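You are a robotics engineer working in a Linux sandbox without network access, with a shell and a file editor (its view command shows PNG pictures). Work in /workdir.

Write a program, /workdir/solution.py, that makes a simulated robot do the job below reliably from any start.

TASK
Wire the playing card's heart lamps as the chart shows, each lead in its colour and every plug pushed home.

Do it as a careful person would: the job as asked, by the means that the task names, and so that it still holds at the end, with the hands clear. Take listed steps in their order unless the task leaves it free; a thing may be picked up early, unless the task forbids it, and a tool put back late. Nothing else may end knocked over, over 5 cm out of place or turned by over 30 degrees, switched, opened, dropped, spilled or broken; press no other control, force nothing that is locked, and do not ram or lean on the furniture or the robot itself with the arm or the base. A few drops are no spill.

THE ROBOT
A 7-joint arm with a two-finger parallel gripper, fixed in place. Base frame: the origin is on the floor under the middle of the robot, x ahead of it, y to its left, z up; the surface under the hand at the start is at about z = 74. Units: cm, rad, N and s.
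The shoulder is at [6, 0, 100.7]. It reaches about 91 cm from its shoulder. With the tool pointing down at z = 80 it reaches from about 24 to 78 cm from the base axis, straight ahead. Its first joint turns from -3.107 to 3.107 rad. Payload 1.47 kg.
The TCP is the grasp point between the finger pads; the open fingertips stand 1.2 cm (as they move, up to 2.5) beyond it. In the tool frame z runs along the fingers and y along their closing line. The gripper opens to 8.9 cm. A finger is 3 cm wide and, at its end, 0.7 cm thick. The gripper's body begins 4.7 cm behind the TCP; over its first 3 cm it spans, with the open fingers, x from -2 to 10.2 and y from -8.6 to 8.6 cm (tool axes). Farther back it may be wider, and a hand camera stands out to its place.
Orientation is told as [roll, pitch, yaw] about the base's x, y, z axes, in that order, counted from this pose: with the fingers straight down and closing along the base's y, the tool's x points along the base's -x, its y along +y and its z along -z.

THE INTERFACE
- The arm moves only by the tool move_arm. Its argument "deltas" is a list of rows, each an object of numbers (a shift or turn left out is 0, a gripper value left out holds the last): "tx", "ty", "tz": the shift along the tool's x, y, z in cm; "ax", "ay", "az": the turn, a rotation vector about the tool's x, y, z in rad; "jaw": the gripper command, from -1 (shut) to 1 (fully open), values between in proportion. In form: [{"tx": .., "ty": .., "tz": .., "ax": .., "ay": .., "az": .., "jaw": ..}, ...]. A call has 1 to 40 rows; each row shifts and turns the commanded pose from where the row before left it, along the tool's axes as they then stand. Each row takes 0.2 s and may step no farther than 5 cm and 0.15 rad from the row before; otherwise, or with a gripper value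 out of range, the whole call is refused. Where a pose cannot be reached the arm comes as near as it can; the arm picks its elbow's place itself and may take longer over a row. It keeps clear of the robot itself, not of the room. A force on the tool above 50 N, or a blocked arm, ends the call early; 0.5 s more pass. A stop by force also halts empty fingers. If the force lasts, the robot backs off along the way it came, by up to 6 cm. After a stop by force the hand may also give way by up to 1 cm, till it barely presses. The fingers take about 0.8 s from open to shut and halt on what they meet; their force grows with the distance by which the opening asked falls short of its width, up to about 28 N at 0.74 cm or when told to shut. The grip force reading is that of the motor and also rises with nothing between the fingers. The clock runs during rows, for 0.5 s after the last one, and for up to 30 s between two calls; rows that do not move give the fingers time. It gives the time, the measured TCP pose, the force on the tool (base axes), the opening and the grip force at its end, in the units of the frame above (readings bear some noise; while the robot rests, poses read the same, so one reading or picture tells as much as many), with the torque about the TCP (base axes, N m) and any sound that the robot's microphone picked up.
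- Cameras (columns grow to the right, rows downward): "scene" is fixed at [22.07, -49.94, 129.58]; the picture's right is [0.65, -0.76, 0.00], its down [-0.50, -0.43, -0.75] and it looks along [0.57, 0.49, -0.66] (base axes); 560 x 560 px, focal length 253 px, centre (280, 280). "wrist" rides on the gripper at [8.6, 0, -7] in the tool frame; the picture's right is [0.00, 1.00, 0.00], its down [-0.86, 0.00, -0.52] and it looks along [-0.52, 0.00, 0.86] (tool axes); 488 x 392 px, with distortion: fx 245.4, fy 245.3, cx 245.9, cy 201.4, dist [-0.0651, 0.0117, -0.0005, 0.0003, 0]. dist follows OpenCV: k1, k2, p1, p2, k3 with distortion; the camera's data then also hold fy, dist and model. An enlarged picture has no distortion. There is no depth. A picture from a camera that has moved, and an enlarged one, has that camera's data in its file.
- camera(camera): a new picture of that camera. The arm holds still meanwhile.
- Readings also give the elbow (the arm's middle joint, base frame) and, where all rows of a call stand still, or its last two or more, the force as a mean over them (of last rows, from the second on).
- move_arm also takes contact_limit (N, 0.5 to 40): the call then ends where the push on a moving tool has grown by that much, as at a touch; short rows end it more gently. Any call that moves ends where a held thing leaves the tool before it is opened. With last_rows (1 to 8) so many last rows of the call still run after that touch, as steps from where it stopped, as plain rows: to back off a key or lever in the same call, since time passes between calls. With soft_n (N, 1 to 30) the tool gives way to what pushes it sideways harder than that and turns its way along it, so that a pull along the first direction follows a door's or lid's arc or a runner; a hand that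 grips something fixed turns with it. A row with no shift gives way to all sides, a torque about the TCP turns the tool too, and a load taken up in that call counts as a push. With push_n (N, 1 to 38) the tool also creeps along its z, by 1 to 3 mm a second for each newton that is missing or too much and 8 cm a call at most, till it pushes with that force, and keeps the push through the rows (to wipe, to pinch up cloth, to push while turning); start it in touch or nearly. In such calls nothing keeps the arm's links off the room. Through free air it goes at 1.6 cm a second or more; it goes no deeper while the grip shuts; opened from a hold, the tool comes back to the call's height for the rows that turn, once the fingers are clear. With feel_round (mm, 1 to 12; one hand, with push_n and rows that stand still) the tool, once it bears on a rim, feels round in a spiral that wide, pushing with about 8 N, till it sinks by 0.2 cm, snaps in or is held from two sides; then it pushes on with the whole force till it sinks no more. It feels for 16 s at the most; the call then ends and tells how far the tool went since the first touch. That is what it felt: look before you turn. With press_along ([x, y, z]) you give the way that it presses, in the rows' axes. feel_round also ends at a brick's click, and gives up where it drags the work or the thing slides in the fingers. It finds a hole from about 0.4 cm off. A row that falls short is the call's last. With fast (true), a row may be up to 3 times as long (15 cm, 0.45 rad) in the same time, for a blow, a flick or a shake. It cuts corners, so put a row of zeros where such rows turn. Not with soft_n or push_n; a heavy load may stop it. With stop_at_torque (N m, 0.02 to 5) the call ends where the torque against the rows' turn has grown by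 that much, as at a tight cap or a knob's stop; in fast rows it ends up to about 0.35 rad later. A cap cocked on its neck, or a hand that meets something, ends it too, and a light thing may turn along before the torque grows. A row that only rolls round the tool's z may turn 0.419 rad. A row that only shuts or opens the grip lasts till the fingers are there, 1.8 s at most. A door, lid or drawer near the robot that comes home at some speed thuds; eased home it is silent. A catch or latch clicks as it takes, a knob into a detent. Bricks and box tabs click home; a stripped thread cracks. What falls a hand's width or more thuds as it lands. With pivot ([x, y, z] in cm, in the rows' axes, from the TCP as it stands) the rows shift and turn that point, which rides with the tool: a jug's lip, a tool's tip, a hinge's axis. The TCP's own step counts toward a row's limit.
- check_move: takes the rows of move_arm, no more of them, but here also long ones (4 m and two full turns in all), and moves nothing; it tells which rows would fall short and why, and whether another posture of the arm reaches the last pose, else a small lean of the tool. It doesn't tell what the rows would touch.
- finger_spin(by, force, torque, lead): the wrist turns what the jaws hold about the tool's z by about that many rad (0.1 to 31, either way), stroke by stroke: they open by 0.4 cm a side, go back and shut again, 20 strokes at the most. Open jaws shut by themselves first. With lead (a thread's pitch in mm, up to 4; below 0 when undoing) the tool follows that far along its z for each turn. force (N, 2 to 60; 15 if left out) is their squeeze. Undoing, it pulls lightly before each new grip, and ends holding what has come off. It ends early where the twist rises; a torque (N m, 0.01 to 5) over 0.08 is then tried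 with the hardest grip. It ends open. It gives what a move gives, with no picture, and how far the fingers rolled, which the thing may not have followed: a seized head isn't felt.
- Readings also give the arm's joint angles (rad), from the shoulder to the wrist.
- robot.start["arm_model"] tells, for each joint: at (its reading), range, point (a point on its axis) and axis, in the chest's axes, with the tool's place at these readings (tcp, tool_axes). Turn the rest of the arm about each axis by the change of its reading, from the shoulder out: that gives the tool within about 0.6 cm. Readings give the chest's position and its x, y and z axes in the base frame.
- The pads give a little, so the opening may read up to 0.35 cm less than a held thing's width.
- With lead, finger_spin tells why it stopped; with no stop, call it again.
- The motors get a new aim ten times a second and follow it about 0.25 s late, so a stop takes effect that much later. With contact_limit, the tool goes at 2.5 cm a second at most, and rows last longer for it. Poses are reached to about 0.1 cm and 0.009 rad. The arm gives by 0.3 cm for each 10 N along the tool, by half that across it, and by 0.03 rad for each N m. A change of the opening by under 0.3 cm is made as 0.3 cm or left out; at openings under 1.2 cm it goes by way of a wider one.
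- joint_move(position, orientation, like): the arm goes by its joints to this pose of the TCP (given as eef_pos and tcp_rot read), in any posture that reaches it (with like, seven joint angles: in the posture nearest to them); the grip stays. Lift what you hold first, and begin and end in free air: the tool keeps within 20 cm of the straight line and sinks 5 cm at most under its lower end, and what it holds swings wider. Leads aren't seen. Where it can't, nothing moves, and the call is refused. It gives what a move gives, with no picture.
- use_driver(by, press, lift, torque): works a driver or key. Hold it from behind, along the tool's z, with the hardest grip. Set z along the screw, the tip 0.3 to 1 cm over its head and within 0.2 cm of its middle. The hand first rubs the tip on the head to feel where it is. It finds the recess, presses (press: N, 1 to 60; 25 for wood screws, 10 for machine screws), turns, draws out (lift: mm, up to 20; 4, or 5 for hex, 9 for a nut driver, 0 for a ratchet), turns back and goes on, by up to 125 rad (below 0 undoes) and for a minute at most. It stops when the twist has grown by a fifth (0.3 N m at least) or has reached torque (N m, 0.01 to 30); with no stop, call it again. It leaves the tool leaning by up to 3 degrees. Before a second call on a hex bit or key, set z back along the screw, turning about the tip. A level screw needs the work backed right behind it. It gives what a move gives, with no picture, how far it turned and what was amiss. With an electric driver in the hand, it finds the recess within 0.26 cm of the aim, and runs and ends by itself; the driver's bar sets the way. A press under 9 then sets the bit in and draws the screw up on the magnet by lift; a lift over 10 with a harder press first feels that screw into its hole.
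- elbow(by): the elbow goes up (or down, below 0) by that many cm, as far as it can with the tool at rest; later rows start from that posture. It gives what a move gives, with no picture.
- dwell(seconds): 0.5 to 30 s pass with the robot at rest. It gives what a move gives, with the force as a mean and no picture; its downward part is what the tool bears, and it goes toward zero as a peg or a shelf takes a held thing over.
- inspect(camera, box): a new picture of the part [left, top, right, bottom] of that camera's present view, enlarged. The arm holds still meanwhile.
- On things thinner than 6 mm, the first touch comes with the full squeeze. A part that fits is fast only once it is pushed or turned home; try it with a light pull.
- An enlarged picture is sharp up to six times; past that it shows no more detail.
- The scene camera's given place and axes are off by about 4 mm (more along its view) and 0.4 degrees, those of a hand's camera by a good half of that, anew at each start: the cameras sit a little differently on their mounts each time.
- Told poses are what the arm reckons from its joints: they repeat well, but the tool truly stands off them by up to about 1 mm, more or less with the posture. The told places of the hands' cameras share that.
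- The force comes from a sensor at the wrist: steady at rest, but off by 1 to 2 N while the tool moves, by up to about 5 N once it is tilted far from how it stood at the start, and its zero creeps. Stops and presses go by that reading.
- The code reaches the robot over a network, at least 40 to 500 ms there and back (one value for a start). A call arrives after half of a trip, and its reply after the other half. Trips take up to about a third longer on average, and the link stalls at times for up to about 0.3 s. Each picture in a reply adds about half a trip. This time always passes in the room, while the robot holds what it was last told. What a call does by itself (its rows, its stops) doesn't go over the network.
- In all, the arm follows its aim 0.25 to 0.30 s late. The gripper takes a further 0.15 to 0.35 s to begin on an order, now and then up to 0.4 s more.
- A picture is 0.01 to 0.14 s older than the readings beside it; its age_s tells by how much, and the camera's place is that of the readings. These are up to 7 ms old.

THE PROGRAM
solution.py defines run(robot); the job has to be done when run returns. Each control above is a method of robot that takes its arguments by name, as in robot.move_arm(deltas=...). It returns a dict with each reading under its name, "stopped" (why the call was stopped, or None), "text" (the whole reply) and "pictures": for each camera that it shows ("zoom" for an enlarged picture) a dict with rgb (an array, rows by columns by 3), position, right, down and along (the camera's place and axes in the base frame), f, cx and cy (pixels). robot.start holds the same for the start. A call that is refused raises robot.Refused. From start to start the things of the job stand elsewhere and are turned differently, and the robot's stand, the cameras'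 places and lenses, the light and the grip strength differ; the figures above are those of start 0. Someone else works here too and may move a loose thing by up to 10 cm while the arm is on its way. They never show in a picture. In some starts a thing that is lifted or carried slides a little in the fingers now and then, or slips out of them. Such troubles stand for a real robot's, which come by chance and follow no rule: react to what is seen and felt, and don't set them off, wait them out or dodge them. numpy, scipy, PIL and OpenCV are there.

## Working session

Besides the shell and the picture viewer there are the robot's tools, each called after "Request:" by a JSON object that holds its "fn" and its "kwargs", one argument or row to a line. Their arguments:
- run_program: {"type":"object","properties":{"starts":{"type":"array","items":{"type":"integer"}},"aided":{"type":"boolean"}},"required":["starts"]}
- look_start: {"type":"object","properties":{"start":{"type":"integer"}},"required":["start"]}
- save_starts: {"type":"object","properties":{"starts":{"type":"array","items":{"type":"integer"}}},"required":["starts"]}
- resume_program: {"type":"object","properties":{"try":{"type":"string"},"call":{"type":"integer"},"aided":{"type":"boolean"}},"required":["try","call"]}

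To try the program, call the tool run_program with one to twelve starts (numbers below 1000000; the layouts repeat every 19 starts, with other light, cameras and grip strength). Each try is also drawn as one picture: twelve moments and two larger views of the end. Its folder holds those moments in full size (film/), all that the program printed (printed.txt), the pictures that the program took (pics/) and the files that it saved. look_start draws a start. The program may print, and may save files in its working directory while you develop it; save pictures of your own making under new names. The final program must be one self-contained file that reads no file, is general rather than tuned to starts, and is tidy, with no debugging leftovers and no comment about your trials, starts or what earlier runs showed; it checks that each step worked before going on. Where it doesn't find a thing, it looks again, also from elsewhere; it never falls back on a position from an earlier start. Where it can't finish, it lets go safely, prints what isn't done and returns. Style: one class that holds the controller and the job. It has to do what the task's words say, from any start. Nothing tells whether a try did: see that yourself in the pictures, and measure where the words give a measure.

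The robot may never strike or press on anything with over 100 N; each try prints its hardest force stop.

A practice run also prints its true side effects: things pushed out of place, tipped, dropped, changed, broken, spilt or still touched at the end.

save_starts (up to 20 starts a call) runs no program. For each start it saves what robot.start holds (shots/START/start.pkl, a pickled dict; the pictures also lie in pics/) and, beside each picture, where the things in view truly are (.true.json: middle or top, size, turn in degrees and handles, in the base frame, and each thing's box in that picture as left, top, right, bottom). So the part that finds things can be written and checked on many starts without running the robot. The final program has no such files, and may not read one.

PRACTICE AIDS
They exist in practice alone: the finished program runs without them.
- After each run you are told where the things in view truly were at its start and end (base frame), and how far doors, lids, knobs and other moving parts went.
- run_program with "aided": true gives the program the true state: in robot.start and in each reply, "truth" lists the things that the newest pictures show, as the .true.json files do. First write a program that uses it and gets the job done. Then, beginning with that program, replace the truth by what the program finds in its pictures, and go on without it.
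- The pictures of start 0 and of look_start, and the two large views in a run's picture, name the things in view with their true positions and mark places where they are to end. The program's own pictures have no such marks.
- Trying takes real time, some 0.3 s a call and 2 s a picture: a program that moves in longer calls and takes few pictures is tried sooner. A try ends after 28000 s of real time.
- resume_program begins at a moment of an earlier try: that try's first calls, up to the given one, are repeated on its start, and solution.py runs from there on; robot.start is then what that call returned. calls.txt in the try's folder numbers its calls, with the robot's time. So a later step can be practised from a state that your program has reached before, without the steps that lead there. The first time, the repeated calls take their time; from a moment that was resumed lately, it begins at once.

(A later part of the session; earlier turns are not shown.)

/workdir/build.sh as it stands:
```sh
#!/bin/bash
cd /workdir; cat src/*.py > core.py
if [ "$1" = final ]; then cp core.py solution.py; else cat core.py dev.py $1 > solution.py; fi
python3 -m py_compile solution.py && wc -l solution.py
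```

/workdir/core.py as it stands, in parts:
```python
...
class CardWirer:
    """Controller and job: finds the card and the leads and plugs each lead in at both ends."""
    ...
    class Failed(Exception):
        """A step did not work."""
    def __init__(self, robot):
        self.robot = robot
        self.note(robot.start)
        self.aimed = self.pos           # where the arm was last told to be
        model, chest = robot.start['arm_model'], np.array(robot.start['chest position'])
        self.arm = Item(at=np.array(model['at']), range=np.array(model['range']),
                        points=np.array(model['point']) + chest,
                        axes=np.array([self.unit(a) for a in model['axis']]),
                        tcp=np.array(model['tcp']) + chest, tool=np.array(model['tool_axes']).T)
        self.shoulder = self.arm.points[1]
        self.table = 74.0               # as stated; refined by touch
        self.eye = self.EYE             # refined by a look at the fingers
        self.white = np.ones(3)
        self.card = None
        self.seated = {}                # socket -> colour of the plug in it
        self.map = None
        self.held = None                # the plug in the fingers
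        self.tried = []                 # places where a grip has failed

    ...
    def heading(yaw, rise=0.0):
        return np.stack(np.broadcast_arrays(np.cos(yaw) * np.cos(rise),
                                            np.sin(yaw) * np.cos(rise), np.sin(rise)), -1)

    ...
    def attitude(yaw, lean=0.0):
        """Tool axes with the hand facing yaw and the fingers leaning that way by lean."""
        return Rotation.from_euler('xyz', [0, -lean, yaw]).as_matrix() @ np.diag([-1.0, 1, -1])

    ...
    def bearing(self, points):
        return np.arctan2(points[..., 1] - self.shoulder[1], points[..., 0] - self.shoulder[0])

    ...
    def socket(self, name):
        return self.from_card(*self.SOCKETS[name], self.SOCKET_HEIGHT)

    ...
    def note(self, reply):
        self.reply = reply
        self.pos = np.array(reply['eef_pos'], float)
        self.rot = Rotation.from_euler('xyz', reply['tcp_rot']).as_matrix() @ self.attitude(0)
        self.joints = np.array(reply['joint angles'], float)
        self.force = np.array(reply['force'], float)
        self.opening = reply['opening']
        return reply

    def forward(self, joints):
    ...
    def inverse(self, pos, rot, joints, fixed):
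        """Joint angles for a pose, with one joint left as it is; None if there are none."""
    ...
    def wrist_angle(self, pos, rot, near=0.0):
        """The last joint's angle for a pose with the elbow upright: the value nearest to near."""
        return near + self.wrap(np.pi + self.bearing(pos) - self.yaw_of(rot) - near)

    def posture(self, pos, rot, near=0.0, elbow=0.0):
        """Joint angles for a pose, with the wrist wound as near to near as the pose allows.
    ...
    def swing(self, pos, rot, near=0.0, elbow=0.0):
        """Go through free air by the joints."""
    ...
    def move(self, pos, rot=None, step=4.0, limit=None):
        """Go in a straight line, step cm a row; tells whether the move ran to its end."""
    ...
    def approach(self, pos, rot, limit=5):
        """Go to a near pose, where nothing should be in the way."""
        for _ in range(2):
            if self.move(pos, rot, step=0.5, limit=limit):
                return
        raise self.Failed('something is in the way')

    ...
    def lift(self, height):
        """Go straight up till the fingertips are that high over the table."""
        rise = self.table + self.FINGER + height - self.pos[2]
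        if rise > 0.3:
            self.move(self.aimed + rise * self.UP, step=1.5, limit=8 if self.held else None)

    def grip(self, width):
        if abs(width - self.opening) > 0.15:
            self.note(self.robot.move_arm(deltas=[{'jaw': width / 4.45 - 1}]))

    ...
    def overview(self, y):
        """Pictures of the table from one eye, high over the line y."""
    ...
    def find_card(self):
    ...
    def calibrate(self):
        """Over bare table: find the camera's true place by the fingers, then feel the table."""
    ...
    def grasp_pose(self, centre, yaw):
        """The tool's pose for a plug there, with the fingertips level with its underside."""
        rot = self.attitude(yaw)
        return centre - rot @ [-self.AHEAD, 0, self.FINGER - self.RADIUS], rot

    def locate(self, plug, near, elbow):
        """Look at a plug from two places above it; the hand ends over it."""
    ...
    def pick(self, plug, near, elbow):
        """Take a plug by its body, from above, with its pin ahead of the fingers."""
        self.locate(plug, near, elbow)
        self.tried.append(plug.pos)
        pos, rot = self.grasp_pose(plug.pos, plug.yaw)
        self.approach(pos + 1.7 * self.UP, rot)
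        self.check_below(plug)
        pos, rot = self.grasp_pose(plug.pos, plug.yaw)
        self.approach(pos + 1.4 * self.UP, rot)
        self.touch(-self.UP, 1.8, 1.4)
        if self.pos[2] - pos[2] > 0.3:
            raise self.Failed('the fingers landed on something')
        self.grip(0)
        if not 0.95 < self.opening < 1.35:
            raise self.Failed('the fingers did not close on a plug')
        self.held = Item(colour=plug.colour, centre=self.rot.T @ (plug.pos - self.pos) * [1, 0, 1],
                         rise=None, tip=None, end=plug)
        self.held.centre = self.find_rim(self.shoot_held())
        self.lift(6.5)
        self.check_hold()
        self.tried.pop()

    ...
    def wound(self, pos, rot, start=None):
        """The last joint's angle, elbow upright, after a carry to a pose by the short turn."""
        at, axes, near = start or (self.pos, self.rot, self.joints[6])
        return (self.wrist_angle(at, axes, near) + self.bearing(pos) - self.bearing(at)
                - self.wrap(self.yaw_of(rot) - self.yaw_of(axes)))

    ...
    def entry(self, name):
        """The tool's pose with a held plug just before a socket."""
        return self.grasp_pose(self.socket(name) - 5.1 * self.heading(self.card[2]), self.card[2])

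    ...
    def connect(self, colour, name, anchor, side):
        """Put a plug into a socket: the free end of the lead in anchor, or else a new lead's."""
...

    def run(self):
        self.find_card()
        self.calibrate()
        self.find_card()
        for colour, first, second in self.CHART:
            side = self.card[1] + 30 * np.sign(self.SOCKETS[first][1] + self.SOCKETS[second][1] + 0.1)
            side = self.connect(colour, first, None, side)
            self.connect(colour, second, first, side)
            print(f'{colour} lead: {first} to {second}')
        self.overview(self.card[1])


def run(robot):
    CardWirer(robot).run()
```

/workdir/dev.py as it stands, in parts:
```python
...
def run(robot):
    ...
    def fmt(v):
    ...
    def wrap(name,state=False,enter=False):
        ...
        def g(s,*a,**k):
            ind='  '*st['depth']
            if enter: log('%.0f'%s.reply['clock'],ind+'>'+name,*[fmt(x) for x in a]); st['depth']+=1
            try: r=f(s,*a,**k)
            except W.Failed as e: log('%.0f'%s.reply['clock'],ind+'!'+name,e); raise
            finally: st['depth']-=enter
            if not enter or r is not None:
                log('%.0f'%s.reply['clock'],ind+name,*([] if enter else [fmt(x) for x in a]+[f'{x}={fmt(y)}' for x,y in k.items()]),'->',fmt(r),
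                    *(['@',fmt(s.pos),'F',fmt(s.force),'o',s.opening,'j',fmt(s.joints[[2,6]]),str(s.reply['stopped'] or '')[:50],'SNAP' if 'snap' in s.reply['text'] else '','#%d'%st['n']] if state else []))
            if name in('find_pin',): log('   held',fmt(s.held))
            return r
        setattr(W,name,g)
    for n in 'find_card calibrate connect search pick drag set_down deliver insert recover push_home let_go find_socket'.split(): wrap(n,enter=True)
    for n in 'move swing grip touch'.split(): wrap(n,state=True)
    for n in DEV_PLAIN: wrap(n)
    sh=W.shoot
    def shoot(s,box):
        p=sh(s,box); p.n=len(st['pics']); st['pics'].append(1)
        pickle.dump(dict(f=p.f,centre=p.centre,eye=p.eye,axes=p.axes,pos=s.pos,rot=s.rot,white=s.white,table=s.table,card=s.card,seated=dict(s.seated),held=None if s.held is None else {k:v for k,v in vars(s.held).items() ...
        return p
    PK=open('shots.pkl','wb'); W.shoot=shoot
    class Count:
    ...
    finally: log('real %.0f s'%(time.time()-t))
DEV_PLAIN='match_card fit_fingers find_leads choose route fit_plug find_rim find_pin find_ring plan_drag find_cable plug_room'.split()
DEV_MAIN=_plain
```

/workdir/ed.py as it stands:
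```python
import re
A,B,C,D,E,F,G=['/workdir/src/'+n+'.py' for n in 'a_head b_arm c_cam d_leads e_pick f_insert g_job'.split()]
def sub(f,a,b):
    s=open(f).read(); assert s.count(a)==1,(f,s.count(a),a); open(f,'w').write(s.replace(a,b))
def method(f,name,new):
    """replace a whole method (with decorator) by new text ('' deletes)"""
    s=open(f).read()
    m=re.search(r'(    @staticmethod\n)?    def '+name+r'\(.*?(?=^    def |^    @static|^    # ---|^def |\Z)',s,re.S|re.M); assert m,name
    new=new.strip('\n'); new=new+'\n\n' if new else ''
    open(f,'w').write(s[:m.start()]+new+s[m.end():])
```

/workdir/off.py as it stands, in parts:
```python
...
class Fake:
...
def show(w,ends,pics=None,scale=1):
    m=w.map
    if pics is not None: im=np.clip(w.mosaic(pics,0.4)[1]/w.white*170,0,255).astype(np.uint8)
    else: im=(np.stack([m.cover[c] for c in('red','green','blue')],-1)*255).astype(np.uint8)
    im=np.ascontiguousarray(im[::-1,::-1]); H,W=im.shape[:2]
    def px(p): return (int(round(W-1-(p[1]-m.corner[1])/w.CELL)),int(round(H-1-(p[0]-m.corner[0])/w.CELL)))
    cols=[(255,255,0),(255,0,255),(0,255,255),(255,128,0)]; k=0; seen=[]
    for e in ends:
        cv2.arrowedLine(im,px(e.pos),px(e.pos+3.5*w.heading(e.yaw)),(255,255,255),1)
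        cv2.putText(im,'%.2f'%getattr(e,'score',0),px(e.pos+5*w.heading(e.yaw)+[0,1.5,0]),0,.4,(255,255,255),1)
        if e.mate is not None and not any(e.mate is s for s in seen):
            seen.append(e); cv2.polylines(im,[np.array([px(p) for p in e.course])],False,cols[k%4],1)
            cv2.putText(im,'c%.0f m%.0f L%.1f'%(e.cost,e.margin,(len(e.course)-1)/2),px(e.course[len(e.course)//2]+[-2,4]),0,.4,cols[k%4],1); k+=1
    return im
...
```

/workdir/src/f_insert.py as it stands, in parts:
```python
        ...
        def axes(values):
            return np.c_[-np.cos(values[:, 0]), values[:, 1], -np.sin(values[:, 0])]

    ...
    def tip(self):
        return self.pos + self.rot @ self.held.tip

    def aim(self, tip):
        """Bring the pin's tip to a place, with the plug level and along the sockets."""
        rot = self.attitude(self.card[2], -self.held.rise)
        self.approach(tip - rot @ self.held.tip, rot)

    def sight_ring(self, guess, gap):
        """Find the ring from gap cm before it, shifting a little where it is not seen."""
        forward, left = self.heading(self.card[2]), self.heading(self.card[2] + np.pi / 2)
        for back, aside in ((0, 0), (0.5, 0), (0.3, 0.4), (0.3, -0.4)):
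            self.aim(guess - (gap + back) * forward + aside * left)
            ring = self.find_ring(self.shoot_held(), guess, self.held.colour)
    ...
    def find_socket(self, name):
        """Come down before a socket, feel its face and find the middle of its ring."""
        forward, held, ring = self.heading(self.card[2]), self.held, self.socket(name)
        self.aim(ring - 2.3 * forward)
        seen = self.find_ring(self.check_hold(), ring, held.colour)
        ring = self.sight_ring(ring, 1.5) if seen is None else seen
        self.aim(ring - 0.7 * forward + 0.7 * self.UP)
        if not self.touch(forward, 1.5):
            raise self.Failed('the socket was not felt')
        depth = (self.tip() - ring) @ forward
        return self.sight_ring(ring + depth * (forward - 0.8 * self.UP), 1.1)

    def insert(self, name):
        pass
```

```bash
cd /workdir && python3 - <<'EOF'
from ed import *
sub(A,"        self.note(robot.start)\n","        self.snapped = False            # whether a plug was heard to snap home\n        self.note(robot.start)\n")
sub(B,"        self.opening = reply['opening']\n","        self.opening = reply['opening']\n        self.snapped |= 'snap' in reply['text']\n")
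method(B,'feel','')
sub(B,"        self.force = np.array(reply['force'], float)\n","")
method(F,'relax','''
    def press(self, force, turns=(0.0,) * 8, **options):
        """Push the plug along the socket, or pull below 0, while pitching it by rows of turns."""
        way = np.sign(force) * self.rot.T @ self.heading(self.card[2])
        if any(turns):
            options['pivot'] = (self.held.tip + [0.4, 0, 0]).tolist()
        self.note(self.robot.move_arm(deltas=[{'ay': turn} for turn in turns], push_n=abs(force),
                                      press_along=way.tolist(), **options))
        self.aimed = self.pos
''')
method(F,'aim','''
    def aim(self, tip):
        """Bring the pin's tip to a place, with the plug along the sockets and its nose a shade low."""
        rot = self.attitude(self.card[2], -self.held.rise - 0.01)
        self.approach(tip - rot @ self.held.tip, rot)

    def depth(self, ring):
        """How far the pin's tip is past the face of the socket at ring."""
        return (self.tip() - ring) @ self.heading(self.card[2])
''')
method(F,'push_home','''
    def push_home(self, ring, groping):
        """Push the pin into the socket at ring; tells whether the plug snapped home and holds."""
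        forward, rock = self.heading(self.card[2]), np.array([0.02] * 4 + [-0.04] * 2)
        self.snapped = False
        self.aim(ring - 0.3 * forward + 0.05 * self.UP)
        self.move(self.aimed + 0.9 * forward, step=0.1, limit=6)
        if groping and self.depth(ring) < 0.3:
            self.press(20, (0.0,) * 3, feel_round=3)
        self.press(18)
        for force, turns in ((19, rock), (19, -rock), (25, 0 * rock)):
            if not self.snapped and self.depth(ring) > 0.3:
                self.press(force, turns.tolist())
        if not self.snapped:
            return False
        self.press(15, (0.0,) * 2)
        home = self.depth(ring)
        self.press(-4, (0.0,) * 7)
        return home > self.PIN[self.held.colour] - 0.3 and home - self.depth(ring) < 0.25
''')
sub(F,"""        depth = (self.tip() - ring) @ forward
        return self.sight_ring(ring + depth * (forward - 0.8 * self.UP), 1.1)""","""        return self.sight_ring(ring + self.depth(ring) * (forward - 0.8 * self.UP), 1.1)""")
method(F,'insert','''
    def insert(self, name):
        """Plug the held plug into a socket, try it with a light pull and let go."""
        for attempt in range(4):
            ring = self.find_socket(name)
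            if self.push_home(ring, attempt > 0):
                self.seated[name], self.held = self.held.colour, None
                self.grip(2.2)
                self.lift(11)
                return
            self.move(self.pos - (self.depth(ring) + 0.6) * self.heading(self.card[2]), step=0.15)
        raise self.Failed('the plug did not go in')
''')
sub(E,"""        self.locate(plug, near, elbow)
        self.tried.append(plug.pos)
""","""        self.tried.append(plug.pos)
        self.locate(plug, near, elbow)
""")
method(G,'route','''
    def swing_needed(self, pos, rot, near):
        """The elbow's swing at a low pose and over it with the wrist wound so; None if too wide."""
        postures = [self.posture(pos + rise * self.UP, rot, near) for rise in (0, 8.5) if abs(near) < 3.8]
        if not postures or any(joints is None for joints in postures):
            return None
        return max((joints[2] for joints in postures), key=abs)

    def route(self, plug, name):
        """How to wind the wrist for taking a plug, and the elbow's swing at the socket.

        The swing is None where the plug has to be laid down and taken anew on the way.
        """
        pos, rot = self.grasp_pose(plug.pos, plug.yaw)
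        goal, level = self.entry(name)
        natural = self.wrist_angle(pos, rot)
        routes = []
        for near in (natural, natural - 2 * np.pi * np.sign(natural)):
            first = self.swing_needed(pos, rot, near)
            last = self.swing_needed(goal, level, self.wound(goal, level, (pos, rot, near)))
            if first is not None and last is not None:
                routes.append((max(abs(first), abs(last)), near, last))
        return min(routes)[1:] if routes else (natural, None)
''')
method(G,'run','''
    def run(self):
        try:
            self.find_card()
            self.calibrate()
            self.find_card()
            for colour, first, second in self.CHART:
                side = self.card[1] + 30 * np.sign(self.SOCKETS[first][1] + self.SOCKETS[second][1] + 0.1)
                side = self.connect(colour, first, None, side)
                self.connect(colour, second, first, side)
                print(f'{colour} lead: {first} to {second}')
            self.overview(self.card[1])
        except self.Failed as failure:
            print(f'not done: {failure}')

''')
sub('/workdir/dev.py',"for n in 'move swing grip touch'.split()","for n in 'move swing grip touch press'.split()")
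sub('/workdir/dev.py',"fmt(s.force)","fmt(np.array(s.reply['force']))")
sub('/workdir/dev.py',"find_cable plug_room'","find_cable plug_room depth'")
sub('/workdir/off.py',"'c%.0f m%.0f L%.1f'%(e.cost,e.margin,","'m%.0f L%.1f'%(e.margin,")
EOF
grep -n "feel()\|self.force\|settle\|rest=" src/*.py; ./build.sh
```

```text
1247 solution.py
```

Request:
{"fn": "run_program", "kwargs": {
  "starts": [0,1,2,3,5,7,14,16]
}}

```text
start 0: the program ran to its end; ended at 619 s after 382 calls; force stops 0; side effects: none; picture: runs/017_start0/film.png
truly, at the start (base frame, cm): red lead middle [64.6, 31.9, 74.2]; red plug middle [76.5, 29.9, 74.6], turned -110.0 degrees; red plug middle [75.0, 25.7, 74.6], turned -110.0 degrees; blue lead middle [69.3, -31.5, 74.5]; blue plug middle [80.9, -35.1, 74.6], turned -119.0 degrees; blue plug middle [78.8, -38.9, 74.6], turned -119.0 degrees; green lead middle [50.8, -34.2, 74.3]; green plug middle [63.2, -33.7, 74.6], turned -102.0 degrees; green plug middle [62.4, -38.2, 74.6], turned -98.0 degrees; green lead middle [63.2, -39.9, 74.2]; green plug middle [74.1, -45.5, 74.6], turned -127.0 degrees; green plug middle [71.5, -49.0, 74.6], turned -127.0 degrees; green lead middle [52.3, 17.3, 74.2]; green plug middle [64.1, 19.5, 74.6], turned -82.0 degrees; green plug middle [64.7, 15.2, 74.6], turned -82.0 degrees; green lead middle [66.6, 42.3, 74.2]
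truly, at the end (base frame, cm): blue lead middle [69.3, -31.5, 74.5]; blue plug middle [80.9, -35.1, 74.6], turned -119.0 degrees; blue plug middle [78.8, -38.9, 74.6], turned -119.0 degrees; green lead middle [50.8, -34.2, 74.3]; green plug middle [63.2, -33.7, 74.6], turned -102.0 degrees; green plug middle [62.4, -38.2, 74.6], turned -98.0 degrees; green lead middle [63.2, -39.9, 74.2]; green plug middle [74.1, -45.5, 74.6], turned -127.0 degrees; green plug middle [71.5, -49.0, 74.6], turned -127.0 degrees; green lead middle [36.4, -5.7, 74.2]; green plug middle [42.9, 12.9, 74.6], turned -16.0 degrees; green plug middle [43.4, -23.3, 74.6], turned -131.0 degrees
2 OUT: a pose is out of reach
not done: the green lead is not in 2 OUT

start 1: the program ran to its end; ended at 1144 s after 679 calls; force stops 0; side effects: none; picture: runs/017_start1/film.png
truly, at the start (base frame, cm): red lead middle [46.4, 28.2, 74.2]; red plug middle [58.3, 30.0, 74.6], turned -92.0 degrees; red plug middle [58.2, 25.6, 74.6], turned -92.0 degrees; blue lead middle [70.3, -28.2, 74.2]; blue plug middle [82.0, -23.9, 74.6], turned -91.0 degrees; blue plug middle [81.9, -28.2, 74.6], turned -91.0 degrees; green lead middle [52.6, -38.5, 74.2]; green plug middle [63.9, -33.6, 74.6], turned -77.0 degrees; green plug middle [64.9, -37.9, 74.6], turned -77.0 degrees; green lead middle [61.6, -56.1, 74.2]; green plug middle [70.9, -48.8, 74.6], turned -53.0 degrees; green plug middle [73.5, -52.3, 74.6], turned -53.0 degrees; green lead middle [54.2, 24.7, 74.3]; green plug middle [65.4, 24.6, 74.6], turned -84.0 degrees; green plug middle [65.9, 20.2, 74.6], turned -84.0 degrees; green lead middle [69.1, 25.0, 74.3]
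truly, at the end (base frame, cm): red lead middle [44.2, 31.7, 74.2]; red plug middle [58.1, 29.9, 74.6], turned -99.0 degrees; red plug middle [50.3, 22.5, 74.6], turned -117.0 degrees; blue plug middle [82.0, -23.9, 74.6], turned -91.0 degrees; green lead middle [52.6, -38.5, 74.2]; green lead middle [53.4, 23.3, 74.3]; green plug middle [65.4, 24.6, 74.6], turned -80.0 degrees; green plug middle [64.8, 20.2, 74.6], turned -77.0 degrees; green lead middle [41.3, -10.2, 74.7]; green plug middle [42.5, 8.6, 74.6], turned 156.0 degrees
2 OUT: the plug did not go in
2 OUT: the plug did not go in
not done: the green lead is not in 3 IN

start 2: the program ran to its end; ended at 612 s after 377 calls; force stops 0; side effects: none; picture: runs/017_start2/film.png
truly, at the start (base frame, cm): red lead middle [56.4, 42.5, 74.2]; red plug middle [68.3, 40.5, 74.6], turned -110.0 degrees; red plug middle [66.8, 36.3, 74.6], turned -110.0 degrees; blue lead middle [54.4, -24.2, 74.2]; blue plug middle [66.1, -20.5, 74.6], turned -83.0 degrees; blue plug middle [66.7, -24.9, 74.6], turned -83.0 degrees; green lead middle [70.2, -42.5, 74.2]; green lead middle [60.0, -31.7, 74.2]; green lead middle [51.1, 31.1, 74.2]; green plug middle [63.4, 31.1, 74.6], turned -100.0 degrees; green plug middle [62.6, 26.8, 74.6], turned -100.0 degrees; green lead middle [71.6, 30.1, 74.2]; green plug middle [80.8, 38.0, 74.6], turned -59.0 degrees; green plug middle [83.0, 34.2, 74.6], turned -59.0 degrees
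truly, at the end (base frame, cm): red lead middle [56.4, 42.5, 74.2]; red plug middle [68.3, 40.5, 74.6], turned -110.0 degrees; red plug middle [66.8, 36.3, 74.6], turned -110.0 degrees; blue lead middle [54.4, -24.2, 74.2]; blue plug middle [66.1, -20.5, 74.6], turned -83.0 degrees; blue plug middle [66.7, -24.9, 74.6], turned -83.0 degrees; green lead middle [70.2, -42.5, 74.2]; green plug middle [78.6, -33.5, 74.6], turned -53.0 degrees; green lead middle [60.0, -31.7, 74.2]; green plug middle [72.1, -29.2, 74.6], turned -88.0 degrees; green lead middle [35.7, 2.7, 74.2]; green plug middle [43.8, 20.9, 74.6], turned -30.0 degrees; green plug middle [43.4, -13.2, 74.6], turned -118.0 degrees; green lead middle [71.6, 30.1, 74.2]; green plug middle [80.8, 38.0, 74.6], turned -59.0 degrees; green plug middle [83.0, 34.2, 74.6], turned -59.0 degrees
2 OUT: a pose is out of reach
2 OUT: a pose is out of reach
2 OUT: a pose is out of reach
2 OUT: a pose is out of reach
2 OUT: a pose is out of reach
2 OUT: a pose is out of reach
2 OUT: a pose is out of reach
2 OUT: a pose is out of reach
2 OUT: a pose is out of reach
2 OUT: a pose is out of reach
not done: the green lead is not in 2 OUT

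start 3: the program ran to its end; ended at 723 s after 439 calls; force stops 0; side effects: none; picture: runs/017_start3/film.png
truly, at the start (base frame, cm): red lead middle [66.8, 24.6, 74.2]; red plug middle [78.0, 25.1, 74.6], turned -83.0 degrees; red plug middle [78.6, 20.8, 74.6], turned -83.0 degrees; blue lead middle [70.8, -35.4, 74.2]; blue plug middle [82.9, -32.9, 74.6], turned -89.0 degrees; blue plug middle [83.0, -37.3, 74.6], turned -89.0 degrees; green lead middle [52.3, -37.1, 74.2]; green plug middle [63.6, -41.8, 74.6], turned -123.0 degrees; green plug middle [61.2, -45.5, 74.6], turned -123.0 degrees; green lead middle [61.5, -54.5, 74.2]; green plug middle [73.8, -53.6, 74.6], turned -75.0 degrees; green lead middle [47.7, 19.7, 74.2]; green plug middle [59.3, 23.5, 74.6], turned -82.0 degrees; green plug middle [60.0, 19.2, 74.6], turned -82.0 degrees; green lead middle [55.5, 44.3, 74.2]; green plug middle [67.8, 43.5, 74.6], turned -104.0 degrees
truly, at the end (base frame, cm): red lead middle [66.8, 24.6, 74.2]; blue lead middle [70.8, -35.4, 74.2]; blue plug middle [82.9, -32.9, 74.6], turned -89.0 degrees; blue plug middle [83.0, -37.3, 74.6], turned -89.0 degrees; green lead middle [52.3, -37.1, 74.2]; green lead middle [40.2, -13.5, 74.5]; green plug middle [43.0, 3.8, 74.6], turned -47.0 degrees; green plug middle [55.0, -23.3, 76.0], turned -90.0 degrees; green lead middle [55.5, 44.3, 74.2]; green plug middle [67.8, 43.5, 74.6], turned -104.0 degrees; green plug middle [66.7, 39.2, 74.6], turned -104.0 degrees
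3 IN: the plug sits askew in the fingers
not done: the green lead is not in 3 IN

start 5: the program ran to its end; ended at 811 s after 476 calls; force stops 0; side effects: none; picture: runs/017_start5/film.png
truly, at the start (base frame, cm): red lead middle [60.0, 26.0, 74.2]; red plug middle [71.3, 30.1, 74.6], turned -80.0 degrees; red plug middle [72.1, 25.8, 74.6], turned -80.0 degrees; blue lead middle [52.6, -39.7, 74.2]; blue plug middle [64.0, -35.0, 74.6], turned -58.0 degrees; green lead middle [65.7, -41.0, 74.3]; green plug middle [77.1, -39.7, 74.6], turned -66.0 degrees; green lead middle [59.1, -47.3, 74.3]; green plug middle [70.8, -46.2, 74.6], turned -100.0 degrees; green plug middle [71.3, -51.1, 74.6], turned -97.0 degrees; green lead middle [56.6, 16.3, 74.2]; green plug middle [67.5, 20.1, 74.6], turned -67.0 degrees; green plug middle [69.2, 16.0, 74.6], turned -67.0 degrees; green lead middle [52.9, 35.6, 74.2]; green plug middle [65.0, 37.4, 74.6], turned -92.0 degrees; green plug middle [64.9, 33.0, 74.6], turned -92.0 degrees
truly, at the end (base frame, cm): red lead middle [60.1, 24.0, 74.2]; red plug middle [70.4, 29.8, 74.6], turned -71.0 degrees; blue lead middle [52.6, -39.7, 74.2]; blue plug middle [64.0, -35.0, 74.6], turned -58.0 degrees; green lead middle [65.7, -41.0, 74.3]; green plug middle [77.3, -34.8, 74.6], turned -70.0 degrees; green plug middle [77.1, -39.7, 74.6], turned -66.0 degrees; green lead middle [59.1, -47.3, 74.3]; green plug middle [70.8, -46.2, 74.6], turned -100.0 degrees; green plug middle [71.3, -51.1, 74.6], turned -97.0 degrees; green lead middle [41.0, -12.9, 74.9]; green plug middle [45.4, 3.3, 74.9], turned -41.0 degrees; green plug middle [54.9, -23.3, 76.0], turned -90.0 degrees; green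 lead middle [36.7, -3.4, 74.2]; green plug middle [33.7, 15.8, 74.6], turned -4.0 degrees; green plug middle [48.5, -19.1, 74.6], turned -151.0 degrees
2 OUT: a pose is out of reach
not done: the green lead is not in 3 IN

start 7: the program ran to its end; ended at 740 s after 372 calls; force stops 0; side effects: none; picture: runs/017_start7/film.png
truly, at the start (base frame, cm): red lead middle [50.2, 25.6, 74.4]; red plug middle [60.8, 29.7, 74.6], turned -70.0 degrees; red plug middle [62.4, 25.5, 74.6], turned -70.0 degrees; blue lead middle [56.5, -22.4, 74.2]; blue plug middle [68.9, -21.0, 74.6], turned -101.0 degrees; green lead middle [66.3, -35.4, 74.2]; green lead middle [62.2, -51.6, 74.2]; green plug middle [71.9, -44.0, 74.6], turned -62.0 degrees; green plug middle [73.9, -47.8, 74.6], turned -62.0 degrees; green lead middle [61.1, 34.3, 74.2]; green plug middle [73.4, 35.5, 74.6], turned -95.0 degrees; green plug middle [73.0, 31.1, 74.6], turned -95.0 degrees; green lead middle [59.2, 53.4, 74.2]; green plug middle [70.6, 48.7, 74.6], turned -122.0 degrees; green plug middle [68.3, 45.0, 74.6], turned -122.0 degrees
truly, at the end (base frame, cm): blue lead middle [56.5, -22.4, 74.2]; blue plug middle [68.9, -21.0, 74.6], turned -101.0 degrees; blue plug middle [68.1, -25.3, 74.6], turned -101.0 degrees; green lead middle [66.3, -35.4, 74.2]; green plug middle [78.2, -32.2, 74.6], turned -85.0 degrees; green lead middle [62.2, -51.6, 74.2]; green plug middle [71.9, -44.0, 74.6], turned -62.0 degrees; green plug middle [73.9, -47.8, 74.6], turned -62.0 degrees; green lead middle [43.7, 4.2, 74.3]; green plug middle [43.2, -13.6, 74.6], turned -119.0 degrees
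2 OUT: the fingers did not close on a cable
2 OUT: a pose is out of reach
2 OUT: a pose is out of reach
2 OUT: a pose is out of reach
2 OUT: a pose is out of reach
2 OUT: a pose is out of reach
2 OUT: a pose is out of reach
not done: the green lead is not in 2 OUT

start 14: the program ran to its end; ended at 876 s after 498 calls; force stops 0; side effects: none; picture: runs/017_start14/film.png
truly, at the start (base frame, cm): red lead middle [69.2, 38.0, 74.2]; red plug middle [81.3, 37.8, 74.6], turned -101.0 degrees; red plug middle [80.4, 33.7, 74.6], turned -108.0 degrees; blue lead middle [57.4, -26.9, 74.2]; blue plug middle [69.7, -26.4, 74.6], turned -98.0 degrees; blue plug middle [69.1, -30.8, 74.6], turned -98.0 degrees; green lead middle [69.9, -35.9, 74.2]; green lead middle [49.5, -37.4, 74.2]; green plug middle [60.3, -43.3, 74.6], turned -129.0 degrees; green plug middle [57.6, -46.7, 74.6], turned -129.0 degrees; green lead middle [68.2, 34.0, 74.3]; green plug middle [79.2, 28.5, 74.6], turned -128.0 degrees; green plug middle [76.5, 25.1, 74.6], turned -127.0 degrees; green lead middle [61.8, 39.0, 74.4]; green plug middle [72.5, 45.3, 74.6], turned -70.0 degrees; green plug middle [73.9, 41.1, 74.6], turned -71.0 degrees
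truly, at the end (base frame, cm): red lead middle [68.7, 37.2, 74.2]; red plug middle [80.4, 37.8, 74.6], turned -96.0 degrees; red plug middle [80.4, 33.7, 74.6], turned -106.0 degrees; blue lead middle [57.4, -26.9, 74.2]; blue plug middle [69.7, -26.4, 74.6], turned -98.0 degrees; blue plug middle [69.1, -30.8, 74.6], turned -98.0 degrees; green lead middle [69.9, -35.9, 74.2]; green plug middle [79.6, -42.9, 74.6], turned -120.0 degrees; green lead middle [39.0, -2.8, 74.2]; green plug middle [48.7, 15.1, 74.6], turned -24.0 degrees; green plug middle [39.5, -22.5, 74.6], turned -160.0 degrees; green lead middle [39.5, -13.2, 75.4]; green plug middle [44.5, -1.2, 74.6], turned -69.0 degrees; green plug middle [55.0, -18.3, 76.0], turned -90.0 degrees
not done: the green lead is not in 3 IN

start 16: the program ran to its end; ended at 850 s after 463 calls; force stops 0; side effects: none; picture: runs/017_start16/film.png
truly, at the start (base frame, cm): red lead middle [49.1, 30.1, 74.2]; red plug middle [60.9, 32.6, 74.6], turned -88.0 degrees; red plug middle [61.1, 28.2, 74.6], turned -88.0 degrees; blue lead middle [70.0, -41.7, 74.2]; blue plug middle [80.0, -34.6, 74.6], turned -65.0 degrees; blue plug middle [81.9, -38.6, 74.6], turned -65.0 degrees; green lead middle [51.5, -38.5, 74.2]; green plug middle [63.1, -34.4, 74.6], turned -81.0 degrees; green plug middle [63.9, -38.7, 74.6], turned -81.0 degrees; green lead middle [54.5, -57.7, 74.2]; green plug middle [65.1, -51.5, 74.6], turned -70.0 degrees; green plug middle [66.6, -55.7, 74.6], turned -70.0 degrees; green lead middle [53.1, 20.7, 74.2]; green plug middle [65.3, 19.0, 74.6], turned -108.0 degrees; green plug middle [63.9, 14.9, 74.6], turned -107.0 degrees; green lead middle [63.6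, 45.3, 74.2]
truly, at the end (base frame, cm): red lead middle [49.1, 30.1, 74.2]; red plug middle [60.9, 32.6, 74.6], turned -88.0 degrees; red plug middle [61.1, 28.2, 74.6], turned -88.0 degrees; blue lead middle [70.0, -41.7, 74.2]; blue plug middle [80.0, -34.6, 74.6], turned -65.0 degrees; blue plug middle [81.9, -38.6, 74.6], turned -65.0 degrees; green lead middle [51.5, -38.5, 74.2]; green lead middle [54.5, -57.7, 74.2]; green lead middle [41.6, -13.1, 74.9]; green plug middle [45.5, 4.7, 74.9], turned -36.0 degrees; green plug middle [55.0, -23.3, 76.0], turned -90.0 degrees; green lead middle [63.6, 45.3, 74.2]; green plug middle [75.6, 42.5, 74.6], turned -113.0 degrees; green plug middle [73.9, 38.5, 74.6], turned -113.0 degrees
not done: the green lead is not in 3 IN
```

```bash
cd /workdir; for s in 0 3; do grep -E "route|>drag|>insert|!|>set_down" runs/017_start$s/log.txt | sed -E 's/colour=green //; s/ score=[0-9.]+ socket=None//; s/, /,/g' | cut -c1-150 | head -14; done; cat > t13.py <<'EOF'
from off import *
w=CardWirer(Fake(0))
print('max feasible extra winding (rad beyond 2.92) by radius and height; elbow swing needed')
for z in (76.5,85):
  for r in (28,36,44,52,60,66):
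    out=[]
    for ex in (3.0,3.14,3.3,3.45,3.6,3.75,3.9):
        pos=np.array([6+r,0,z]); rot=w.attitude(np.pi-ex); w.ELBOW_LIMIT=2.5
        q=w.posture(pos,rot,ex); out.append('  -  ' if q is None else '%+.2f'%q[2])
    print(z,r,*out)
EOF
python3 t13.py
```

```text
42   >drag {pos=[64.0,19.28,74.41] yaw=0.105 mate=[64.6,14.98,74.41] margin=41.001} 2 OUT
80   route {pos=[45.8,15.11,74.41] yaw=0.000 mate=[45.1,24.11,74.41] margin=41.313} 2 OUT -> (-2.774,None)
103   >set_down [56.4,-23.27,76.01] None
136   route {pos=[43.5,-23.57,74.41] yaw=-0.838 mate=[43.3,14.23,74.41] margin=41.819} 2 OUT -> (-2.862,None)
158   >set_down [56.4,-23.27,76.01] None
160     !swing a pose is out of reach
160   !set_down a pose is out of reach
160     >set_down [56.4,-23.27,76.01] None
161       !swing a pose is out of reach
161     !set_down a pose is out of reach
178   route {pos=[43.3,-20.26,74.41] yaw=-0.628 mate=[43.3,14.34,74.41] margin=41.351} 2 OUT -> (-3.009,None)
200   >set_down [56.4,-23.27,76.01] None
219   route {pos=[43.2,-23.19,74.41] yaw=-0.838 mate=[43.2,13.71,74.41] margin=41.503} 2 OUT -> (-2.858,None)
241   >set_down [56.4,-23.27,76.01] None
41   >drag {pos=[59.9,19.13,74.4] yaw=0.105 mate=[59.2,23.43,74.4] margin=39.781} 2 OUT
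75   route {pos=[53.2,16.94,74.4] yaw=0.209 mate=[51.7,23.84,74.4] margin=39.665} 2 OUT -> (3.278,0.000)
123   >insert 2 OUT
152   route {pos=[44.9,-11.0,74.4] yaw=1.466 mate=[55.13,-23.98,74.4] margin=38.244} 3 IN -> (1.386,None)
172   >set_down [56.32,9.26,76.0] 2 OUT
197   route {pos=[41.6,4.67,74.4] yaw=1.361 mate=[55.13,-23.44,74.4] margin=39.257} 3 IN -> (1.896,None)
219   >set_down [56.32,9.26,76.0] 2 OUT
241   route {pos=[42.8,3.65,74.4] yaw=0.942 mate=[55.13,-23.84,74.4] margin=39.375} 3 IN -> (2.286,None)
261   >set_down [56.32,9.26,76.0] 2 OUT
282   >drag {pos=[47.9,3.33,74.4] yaw=0.838 mate=[55.13,-23.81,74.4] margin=40.494} 3 IN
314   route {pos=[42.6,-2.48,74.4] yaw=0.942 mate=[55.13,-23.8,74.4] margin=39.276} 3 IN -> (2.118,None)
335   >set_down [56.32,9.26,76.0] 2 OUT
357   route {pos=[47.0,3.29,74.4] yaw=0.838 mate=[55.13,-23.66,74.4] margin=39.849} 3 IN -> (2.374,None)
378   >set_down [56.32,9.26,76.0] 2 OUT
max feasible extra winding (rad beyond 2.92) by radius and height; elbow swing needed
76.5 28 +0.28 +0.71 +1.06 +1.28 +1.42 +1.51   -  
76.5 36 -0.48 -0.96 -1.17 -1.27 -1.35 -1.44   -  
76.5 44 -0.19 -0.50 -0.78 -0.99 -1.17 -1.39   -  
76.5 52 -0.15 -0.40 -0.67 -0.91 -1.18   -     -  
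76.5 60 -0.14 -0.39 -0.69 -1.00   -     -     -  
76.5 66 -0.16 -0.45 -0.82 -1.50   -     -     -  
85 28 +0.16 +0.43 +0.70 +0.91 +1.07 +1.18 +1.22
85 36 +0.38 +0.85 +1.13 +1.27 +1.34 +1.36 +1.25
85 44 -0.77 -1.22 -1.38 -1.47 -1.55 -1.68   -  
85 52 -0.27 -0.67 -1.00 -1.23 -1.45   -     -  
85 60 -0.20 -0.53 -0.89 -1.22   -     -     -  
85 66 -0.20 -0.55 -0.98   -     -     -     -  
```

```bash
cd /workdir && cat > t13.py <<'EOF'
from off import *
w=CardWirer(Fake(0)); np.set_printoptions(precision=2,suppress=True,linewidth=150)
print(w.arm.range.T); print(w.arm.points.T); print(w.arm.axes.T); print(w.arm.at)
for r in (24,36,44,60,70):
    pos=np.array([6+r,0,76.5]); rot=w.attitude(0)
    q=w.inverse(pos,rot,[0,.4,0,1.5,0,1.2,3.1],2); print(r,q)
    for e in (0.3,0.6):
        q[2]=e; q=w.inverse(pos,rot,q,2); print('   ',q)
EOF
python3 t13.py
```

```text
[[-3.05 -2.02 -3.05 -0.05 -3.05 -1.66 -3.05]
 [ 3.05  2.06  3.05  3.16  3.05  3.11  3.05]]
[[  5.99   5.99   6.75  11.12  39.89  39.89  46.2 ]
 [  0.01   0.01   0.36   3.27  22.55  22.55  26.79]
 [100.7  100.7  129.99 129.84 124.01 124.01 114.32]]
[[ 0.   -0.41  0.03 -0.56  0.77 -0.56  0.  ]
 [ 0.    0.91  0.01  0.83  0.52  0.83 -0.  ]
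 [ 1.    0.    1.    0.   -0.38 -0.   -1.  ]]
[ 0.43  0.03  0.16  1.93 -0.01  1.18 -2.55]
24 [-0.   -0.29  0.    3.06 -0.    0.37  3.14]
    [-0.22 -0.29  0.3   3.05  0.23  0.38  2.99]
    [-0.45 -0.32  0.6   3.04  0.46  0.41  2.84]
36 [-0.    0.08  0.    2.65 -0.    0.41  3.14]
    [-0.31  0.09  0.3   2.65 -0.06  0.41  3.19]
    [-0.62  0.1   0.6   2.65 -0.14  0.42  3.24]
44 [-0.    0.28  0.    2.36 -0.    0.5   3.14]
    [-0.31  0.29  0.3   2.36 -0.17  0.51  3.27]
    [-0.63  0.34  0.6   2.35 -0.38  0.54  3.42]
60 [-0.    0.69  0.    1.67 -0.    0.78  3.14]
    [-0.25  0.72  0.3   1.66 -0.27  0.81  3.31]
    [-0.49  0.8   0.6   1.64 -0.55  0.88  3.48]
70 [-0.    1.08  0.    0.96 -0.    1.1   3.14]
    [-0.15  1.11  0.3   0.95 -0.3   1.12  3.26]
    [-0.28  1.17  0.6   0.93 -0.6   1.18  3.37]
```

```bash
cd /workdir && cat > t13.py <<'EOF'
from off import *
w=CardWirer(Fake(0)); np.set_printoptions(precision=2,suppress=True,linewidth=150)
def elbow_pt(q):
    turn,shift=np.eye(3),np.zeros(3)
    for k,(point,axis,angle) in enumerate(zip(w.arm.points,w.arm.axes,q-w.arm.at)):
        p=turn@point+shift
        if k==3: return p
        step=cv2.Rodrigues(turn@axis*angle)[0]; turn,shift=step@turn,step@(shift-p)+p
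for x,y in ((52,-28),(52,-18),(52,0),(52,19),(68,-28),(68,-15),(68,0),(68,19)):
  for z in (78,83):
    out=[]
    for roll in (0,.12,.24,.36):
        b=w.bearing(np.array([x,y,0.])); sg=1 if b>0 else -1
        pos=np.array([x,y,z*1.]); rot=Rotation.from_euler('x',-sg*roll).as_matrix()@w.attitude(0)
        q=w.inverse(pos,rot,[b,.4,0,1.5,0,1.2,sg*np.pi+b],2)
        if roll and abs(q[6])>abs(q0[6]):
            rot=Rotation.from_euler('x',sg*roll).as_matrix()@w.attitude(0); q=w.inverse(pos,rot,[b,.4,0,1.5,0,1.2,sg*np.pi+b],2); fl='*'
        else: fl=' '
        if not roll: q0=q
        w.ELBOW_LIMIT=2.5; q2=w.posture(pos,rot,sg*np.pi+b)
        e='   -   ' if q2 is None else 'j3%+.1f z%3.0f'%(q2[2],elbow_pt(q2)[2])
        out.append('%+.2f%s(%s)'%(q[6],fl,e))
    print(x,y,z,*out)
EOF
python3 t13.py
```

```text
52 -28 78 -3.69 (   -   ) -3.51*(j3+1.2 z116) -3.30*(j3+0.9 z122) -3.06*(j3+0.4 z124)
52 -28 83 -3.69 (j3+1.8 z101) -3.54*(j3+1.4 z114) -3.36*(j3+1.2 z121) -3.16*(j3+0.8 z125)
52 -18 78 -3.51 (j3+1.1 z121) -3.31*(j3+0.8 z124) -3.08*(j3+0.4 z126) -2.86*(j3+0.0 z126)
52 -18 83 -3.51 (j3+1.3 z121) -3.34*(j3+1.1 z125) -3.16*(j3+0.8 z127) -2.96*(j3+0.2 z128)
52 0 78 -3.14 (j3+0.5 z127) -2.93*(j3+0.0 z127) -2.73*(j3+0.0 z127) -2.57*(j3+0.0 z127)
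52 0 83 -3.14 (j3+0.9 z128) -2.96*(j3+0.2 z129) -2.80*(j3+0.0 z128) -2.65*(j3+0.0 z128)
52 19 78 +3.53 (j3-1.1 z120) +3.33*(j3-0.9 z124) +3.10*(j3-0.5 z126) +2.88*(j3+0.0 z126)
52 19 83 +3.53 (j3-1.3 z120) +3.36*(j3-1.1 z124) +3.18*(j3-0.9 z127) +2.98*(j3-0.3 z128)
68 -28 78 -3.57 (   -   ) -3.46*(   -   ) -3.33*(   -   ) -3.18*(j3+0.8 z112)Traceback (most recent call last):
  File "/workdir/t13.py", line 16, in <module>
    if roll and abs(q[6])>abs(q0[6]):
                    ~^^^
TypeError: 'NoneType' object is not subscriptable
```

```bash
cd /workdir && cat > x2.py <<'EOF'
def main(robot):
    w=CardWirer(robot); np.set_printoptions(precision=2,suppress=True)
    def pr(t,pos,rot):
        print(t,'t%.0f'%w.reply['clock'],'err',w.pos-pos,'%.3f'%Rotation.from_matrix(w.rot.T@rot).magnitude(),'j',w.joints[[0,1,2,4,6]],'el',np.round(w.reply['elbow']),str(w.reply['stopped'] or '')[:60])
    for p0,y0,p1,roll in (((45,-10),1.4,(51,19),0),((45,-10),1.4,(51,19),0.24),((45,-35),-1.4,(51,-28),-0.24),((45,-35),-1.4,(66,-22),-0.24),((45,10),-0.8,(42,0),0),((45,10),0.8,(66,0),0.12)):
        w.swing(np.r_[p0,85.],w.attitude(y0))
        pos=np.r_[p1,84.]; rot=Rotation.from_euler('x',roll).as_matrix()@w.attitude(0)
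        w.move(pos,rot,step=2,limit=5); pr(f'-- {p1} {roll}',pos,rot)
        for k in range(2):
            if abs(w.joints[6])>2.95:
                w.note(robot.elbow(by=-2)); pr('elbow',pos,rot)
        pos=pos-[0,0,2]; w.move(pos,rot,step=.5,limit=5); pr('down',pos,rot)
        pos=pos+[3,0,0]; w.move(pos,rot,step=.5,limit=5); pr('fwd',pos,rot)
        w.move(pos+[-3,0,5],rot)
DEV_MAIN=main
EOF
./build.sh x2.py
```

```text
1262 solution.py
```

Request:
{"fn": "run_program", "kwargs": {
  "starts": [0]
}}

```text
start 0: the program ran to its end; ended at 119 s after 38 calls; force stops 0; side effects: none; picture: runs/018_start0/film.png
truly, at the start (base frame, cm): red lead middle [64.6, 31.9, 74.2]; red plug middle [76.5, 29.9, 74.6], turned -110.0 degrees; red plug middle [75.0, 25.7, 74.6], turned -110.0 degrees; blue lead middle [69.3, -31.5, 74.5]; blue plug middle [80.9, -35.1, 74.6], turned -119.0 degrees; blue plug middle [78.8, -38.9, 74.6], turned -119.0 degrees; green lead middle [50.8, -34.2, 74.3]; green plug middle [63.2, -33.7, 74.6], turned -102.0 degrees; green plug middle [62.4, -38.2, 74.6], turned -98.0 degrees; green lead middle [63.2, -39.9, 74.2]; green plug middle [74.1, -45.5, 74.6], turned -127.0 degrees; green plug middle [71.5, -49.0, 74.6], turned -127.0 degrees; green lead middle [52.3, 17.3, 74.2]; green plug middle [64.1, 19.5, 74.6], turned -82.0 degrees; green plug middle [64.7, 15.2, 74.6], turned -82.0 degrees; green lead middle [66.6, 42.3, 74.2]
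truly, at the end (base frame, cm): red lead middle [64.6, 31.9, 74.2]; red plug middle [76.5, 29.9, 74.6], turned -110.0 degrees; red plug middle [75.0, 25.7, 74.6], turned -110.0 degrees; blue lead middle [69.3, -31.5, 74.5]; blue plug middle [80.9, -35.1, 74.6], turned -119.0 degrees; blue plug middle [78.8, -38.9, 74.6], turned -119.0 degrees; green lead middle [50.8, -34.2, 74.3]; green plug middle [63.2, -33.7, 74.6], turned -102.0 degrees; green plug middle [62.4, -38.2, 74.6], turned -98.0 degrees; green lead middle [63.2, -39.9, 74.2]; green plug middle [74.1, -45.5, 74.6], turned -127.0 degrees; green plug middle [71.5, -49.0, 74.6], turned -127.0 degrees; green lead middle [52.3, 17.3, 74.2]; green plug middle [64.1, 19.5, 74.6], turned -82.0 degrees; green plug middle [64.7, 15.2, 74.6], turned -82.0 degrees; green lead middle [66.6, 42.3, 74.2]
-- (51, 19) 0 t18 err [ 0.16 -0.03 -0.11] 0.004 j [ 1.5   0.59 -1.2   0.69  3.06] el [ 12.  17. 124.] 
elbow t19 err [ 0.12 -0.03 -0.06] 0.003 j [ 1.56  0.71 -1.3   0.83  2.97] el [ 11.  20. 122.] 
elbow t20 err [ 0.11 -0.07 -0.06] 0.003 j [ 1.59  0.81 -1.37  0.92  2.91] el [ 11.  22. 120.] 
down t21 err [ 0.06 -0.09 -0.02] 0.005 j [ 1.57  0.83 -1.32  0.96  2.9 ] el [ 11.  22. 120.] 
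fwd t23 err [ 0.    0.02 -0.08] 0.006 j [ 1.46  0.87 -1.26  0.95  2.9 ] el [ 14.  23. 118.] 
-- (51, 19) 0.24 t40 err [0.05 0.03 0.01] 0.002 j [ 0.92  0.25 -0.61  0.56  3.06] el [ 15.   7. 128.] 
elbow t41 err [0.03 0.03 0.02] 0.002 j [ 1.37  0.44 -1.11  0.84  2.87] el [ 14.  13. 126.] 
down t43 err [ 0.11  0.01 -0.05] 0.002 j [ 1.32  0.48 -1.05  0.9   2.82] el [ 14.  14. 125.] 
fwd t45 err [-0.01 -0.02 -0.03] 0.003 j [ 1.22  0.56 -1.    0.93  2.81] el [ 16.  15. 124.] 
-- (51, -28) -0.24 t57 err [0.03 0.04 0.  ] 0.004 j [-1.35  0.48  0.93 -0.83 -3.06] el [ 14. -15. 125.] 
elbow t58 err [ 0.01  0.1  -0.1 ] 0.004 j [-1.5   0.61  1.13 -0.99 -2.97] el [ 12. -18. 123.] 
elbow t59 err [ 0.04  0.01 -0.04] 0.004 j [-1.57  0.74  1.25 -1.11 -2.92] el [ 11. -21. 121.] 
down t61 err [-0.03  0.02 -0.14] 0.005 j [-1.54  0.76  1.2  -1.15 -2.88] el [ 12. -21. 121.] 
fwd t63 err [ 0.04  0.06 -0.06] 0.006 j [-1.42  0.82  1.16 -1.16 -2.89] el [ 14. -22. 119.] 
-- (66, -22) -0.24 t77 err [0.06 0.05 0.01] 0.005 j [-0.65  0.72  0.5  -0.65 -3.06] el [ 26. -12. 120.] 
elbow t78 err [-0.04  0.13  0.  ] 0.004 j [-0.84  0.82  0.79 -0.88 -2.96] el [ 25. -15. 118.] 
elbow t79 err [-0.03  0.12 -0.01] 0.006 j [-0.92  0.9   0.95 -1.01 -2.91] el [ 24. -17. 116.] 
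down t81 err [-0.02  0.   -0.04] 0.008 j [-0.92  0.92  0.92 -1.03 -2.9 ] el [ 25. -18. 116.] 
fwd t83 err [0.03 0.02 0.02] 0.007 j [-0.8   1.    0.88 -1.03 -2.93] el [ 27. -16. 114.] 
-- (42, 0) 0 t91 err [0.1  0.03 0.06] 0.005 j [ 0.48 -0.16 -0.48 -0.12 -3.05] el [  7.  -2. 130.] 
elbow t92 err [ 0.14 -0.03  0.07] 0.010 j [ 1.19 -0.37 -1.21 -0.51 -2.76] el [  7. -10. 129.] 
down t94 err [ 0.11 -0.03  0.11] 0.004 j [ 1.26 -0.31 -1.3  -0.47 -2.79] el [  8.  -9. 129.] 
fwd t96 err [0.02 0.03 0.06] 0.005 j [ 1.55 -0.31 -1.58 -0.5  -2.77] el [ 11.  -9. 129.] 
-- (66, 0) 0.12 t114 err [-0.01 -0.02  0.01] 0.005 j [ 0.22  0.6  -0.32  0.36  2.88] el [ 26.   3. 122.] 
down t116 err [0.02 0.   0.  ] 0.005 j [ 0.22  0.63 -0.31  0.38  2.88] el [ 27.   3. 122.] 
fwd t117 err [-0.01  0.07  0.03] 0.004 j [ 0.19  0.73 -0.3   0.38  2.89] el [ 29.   3. 119.]
```

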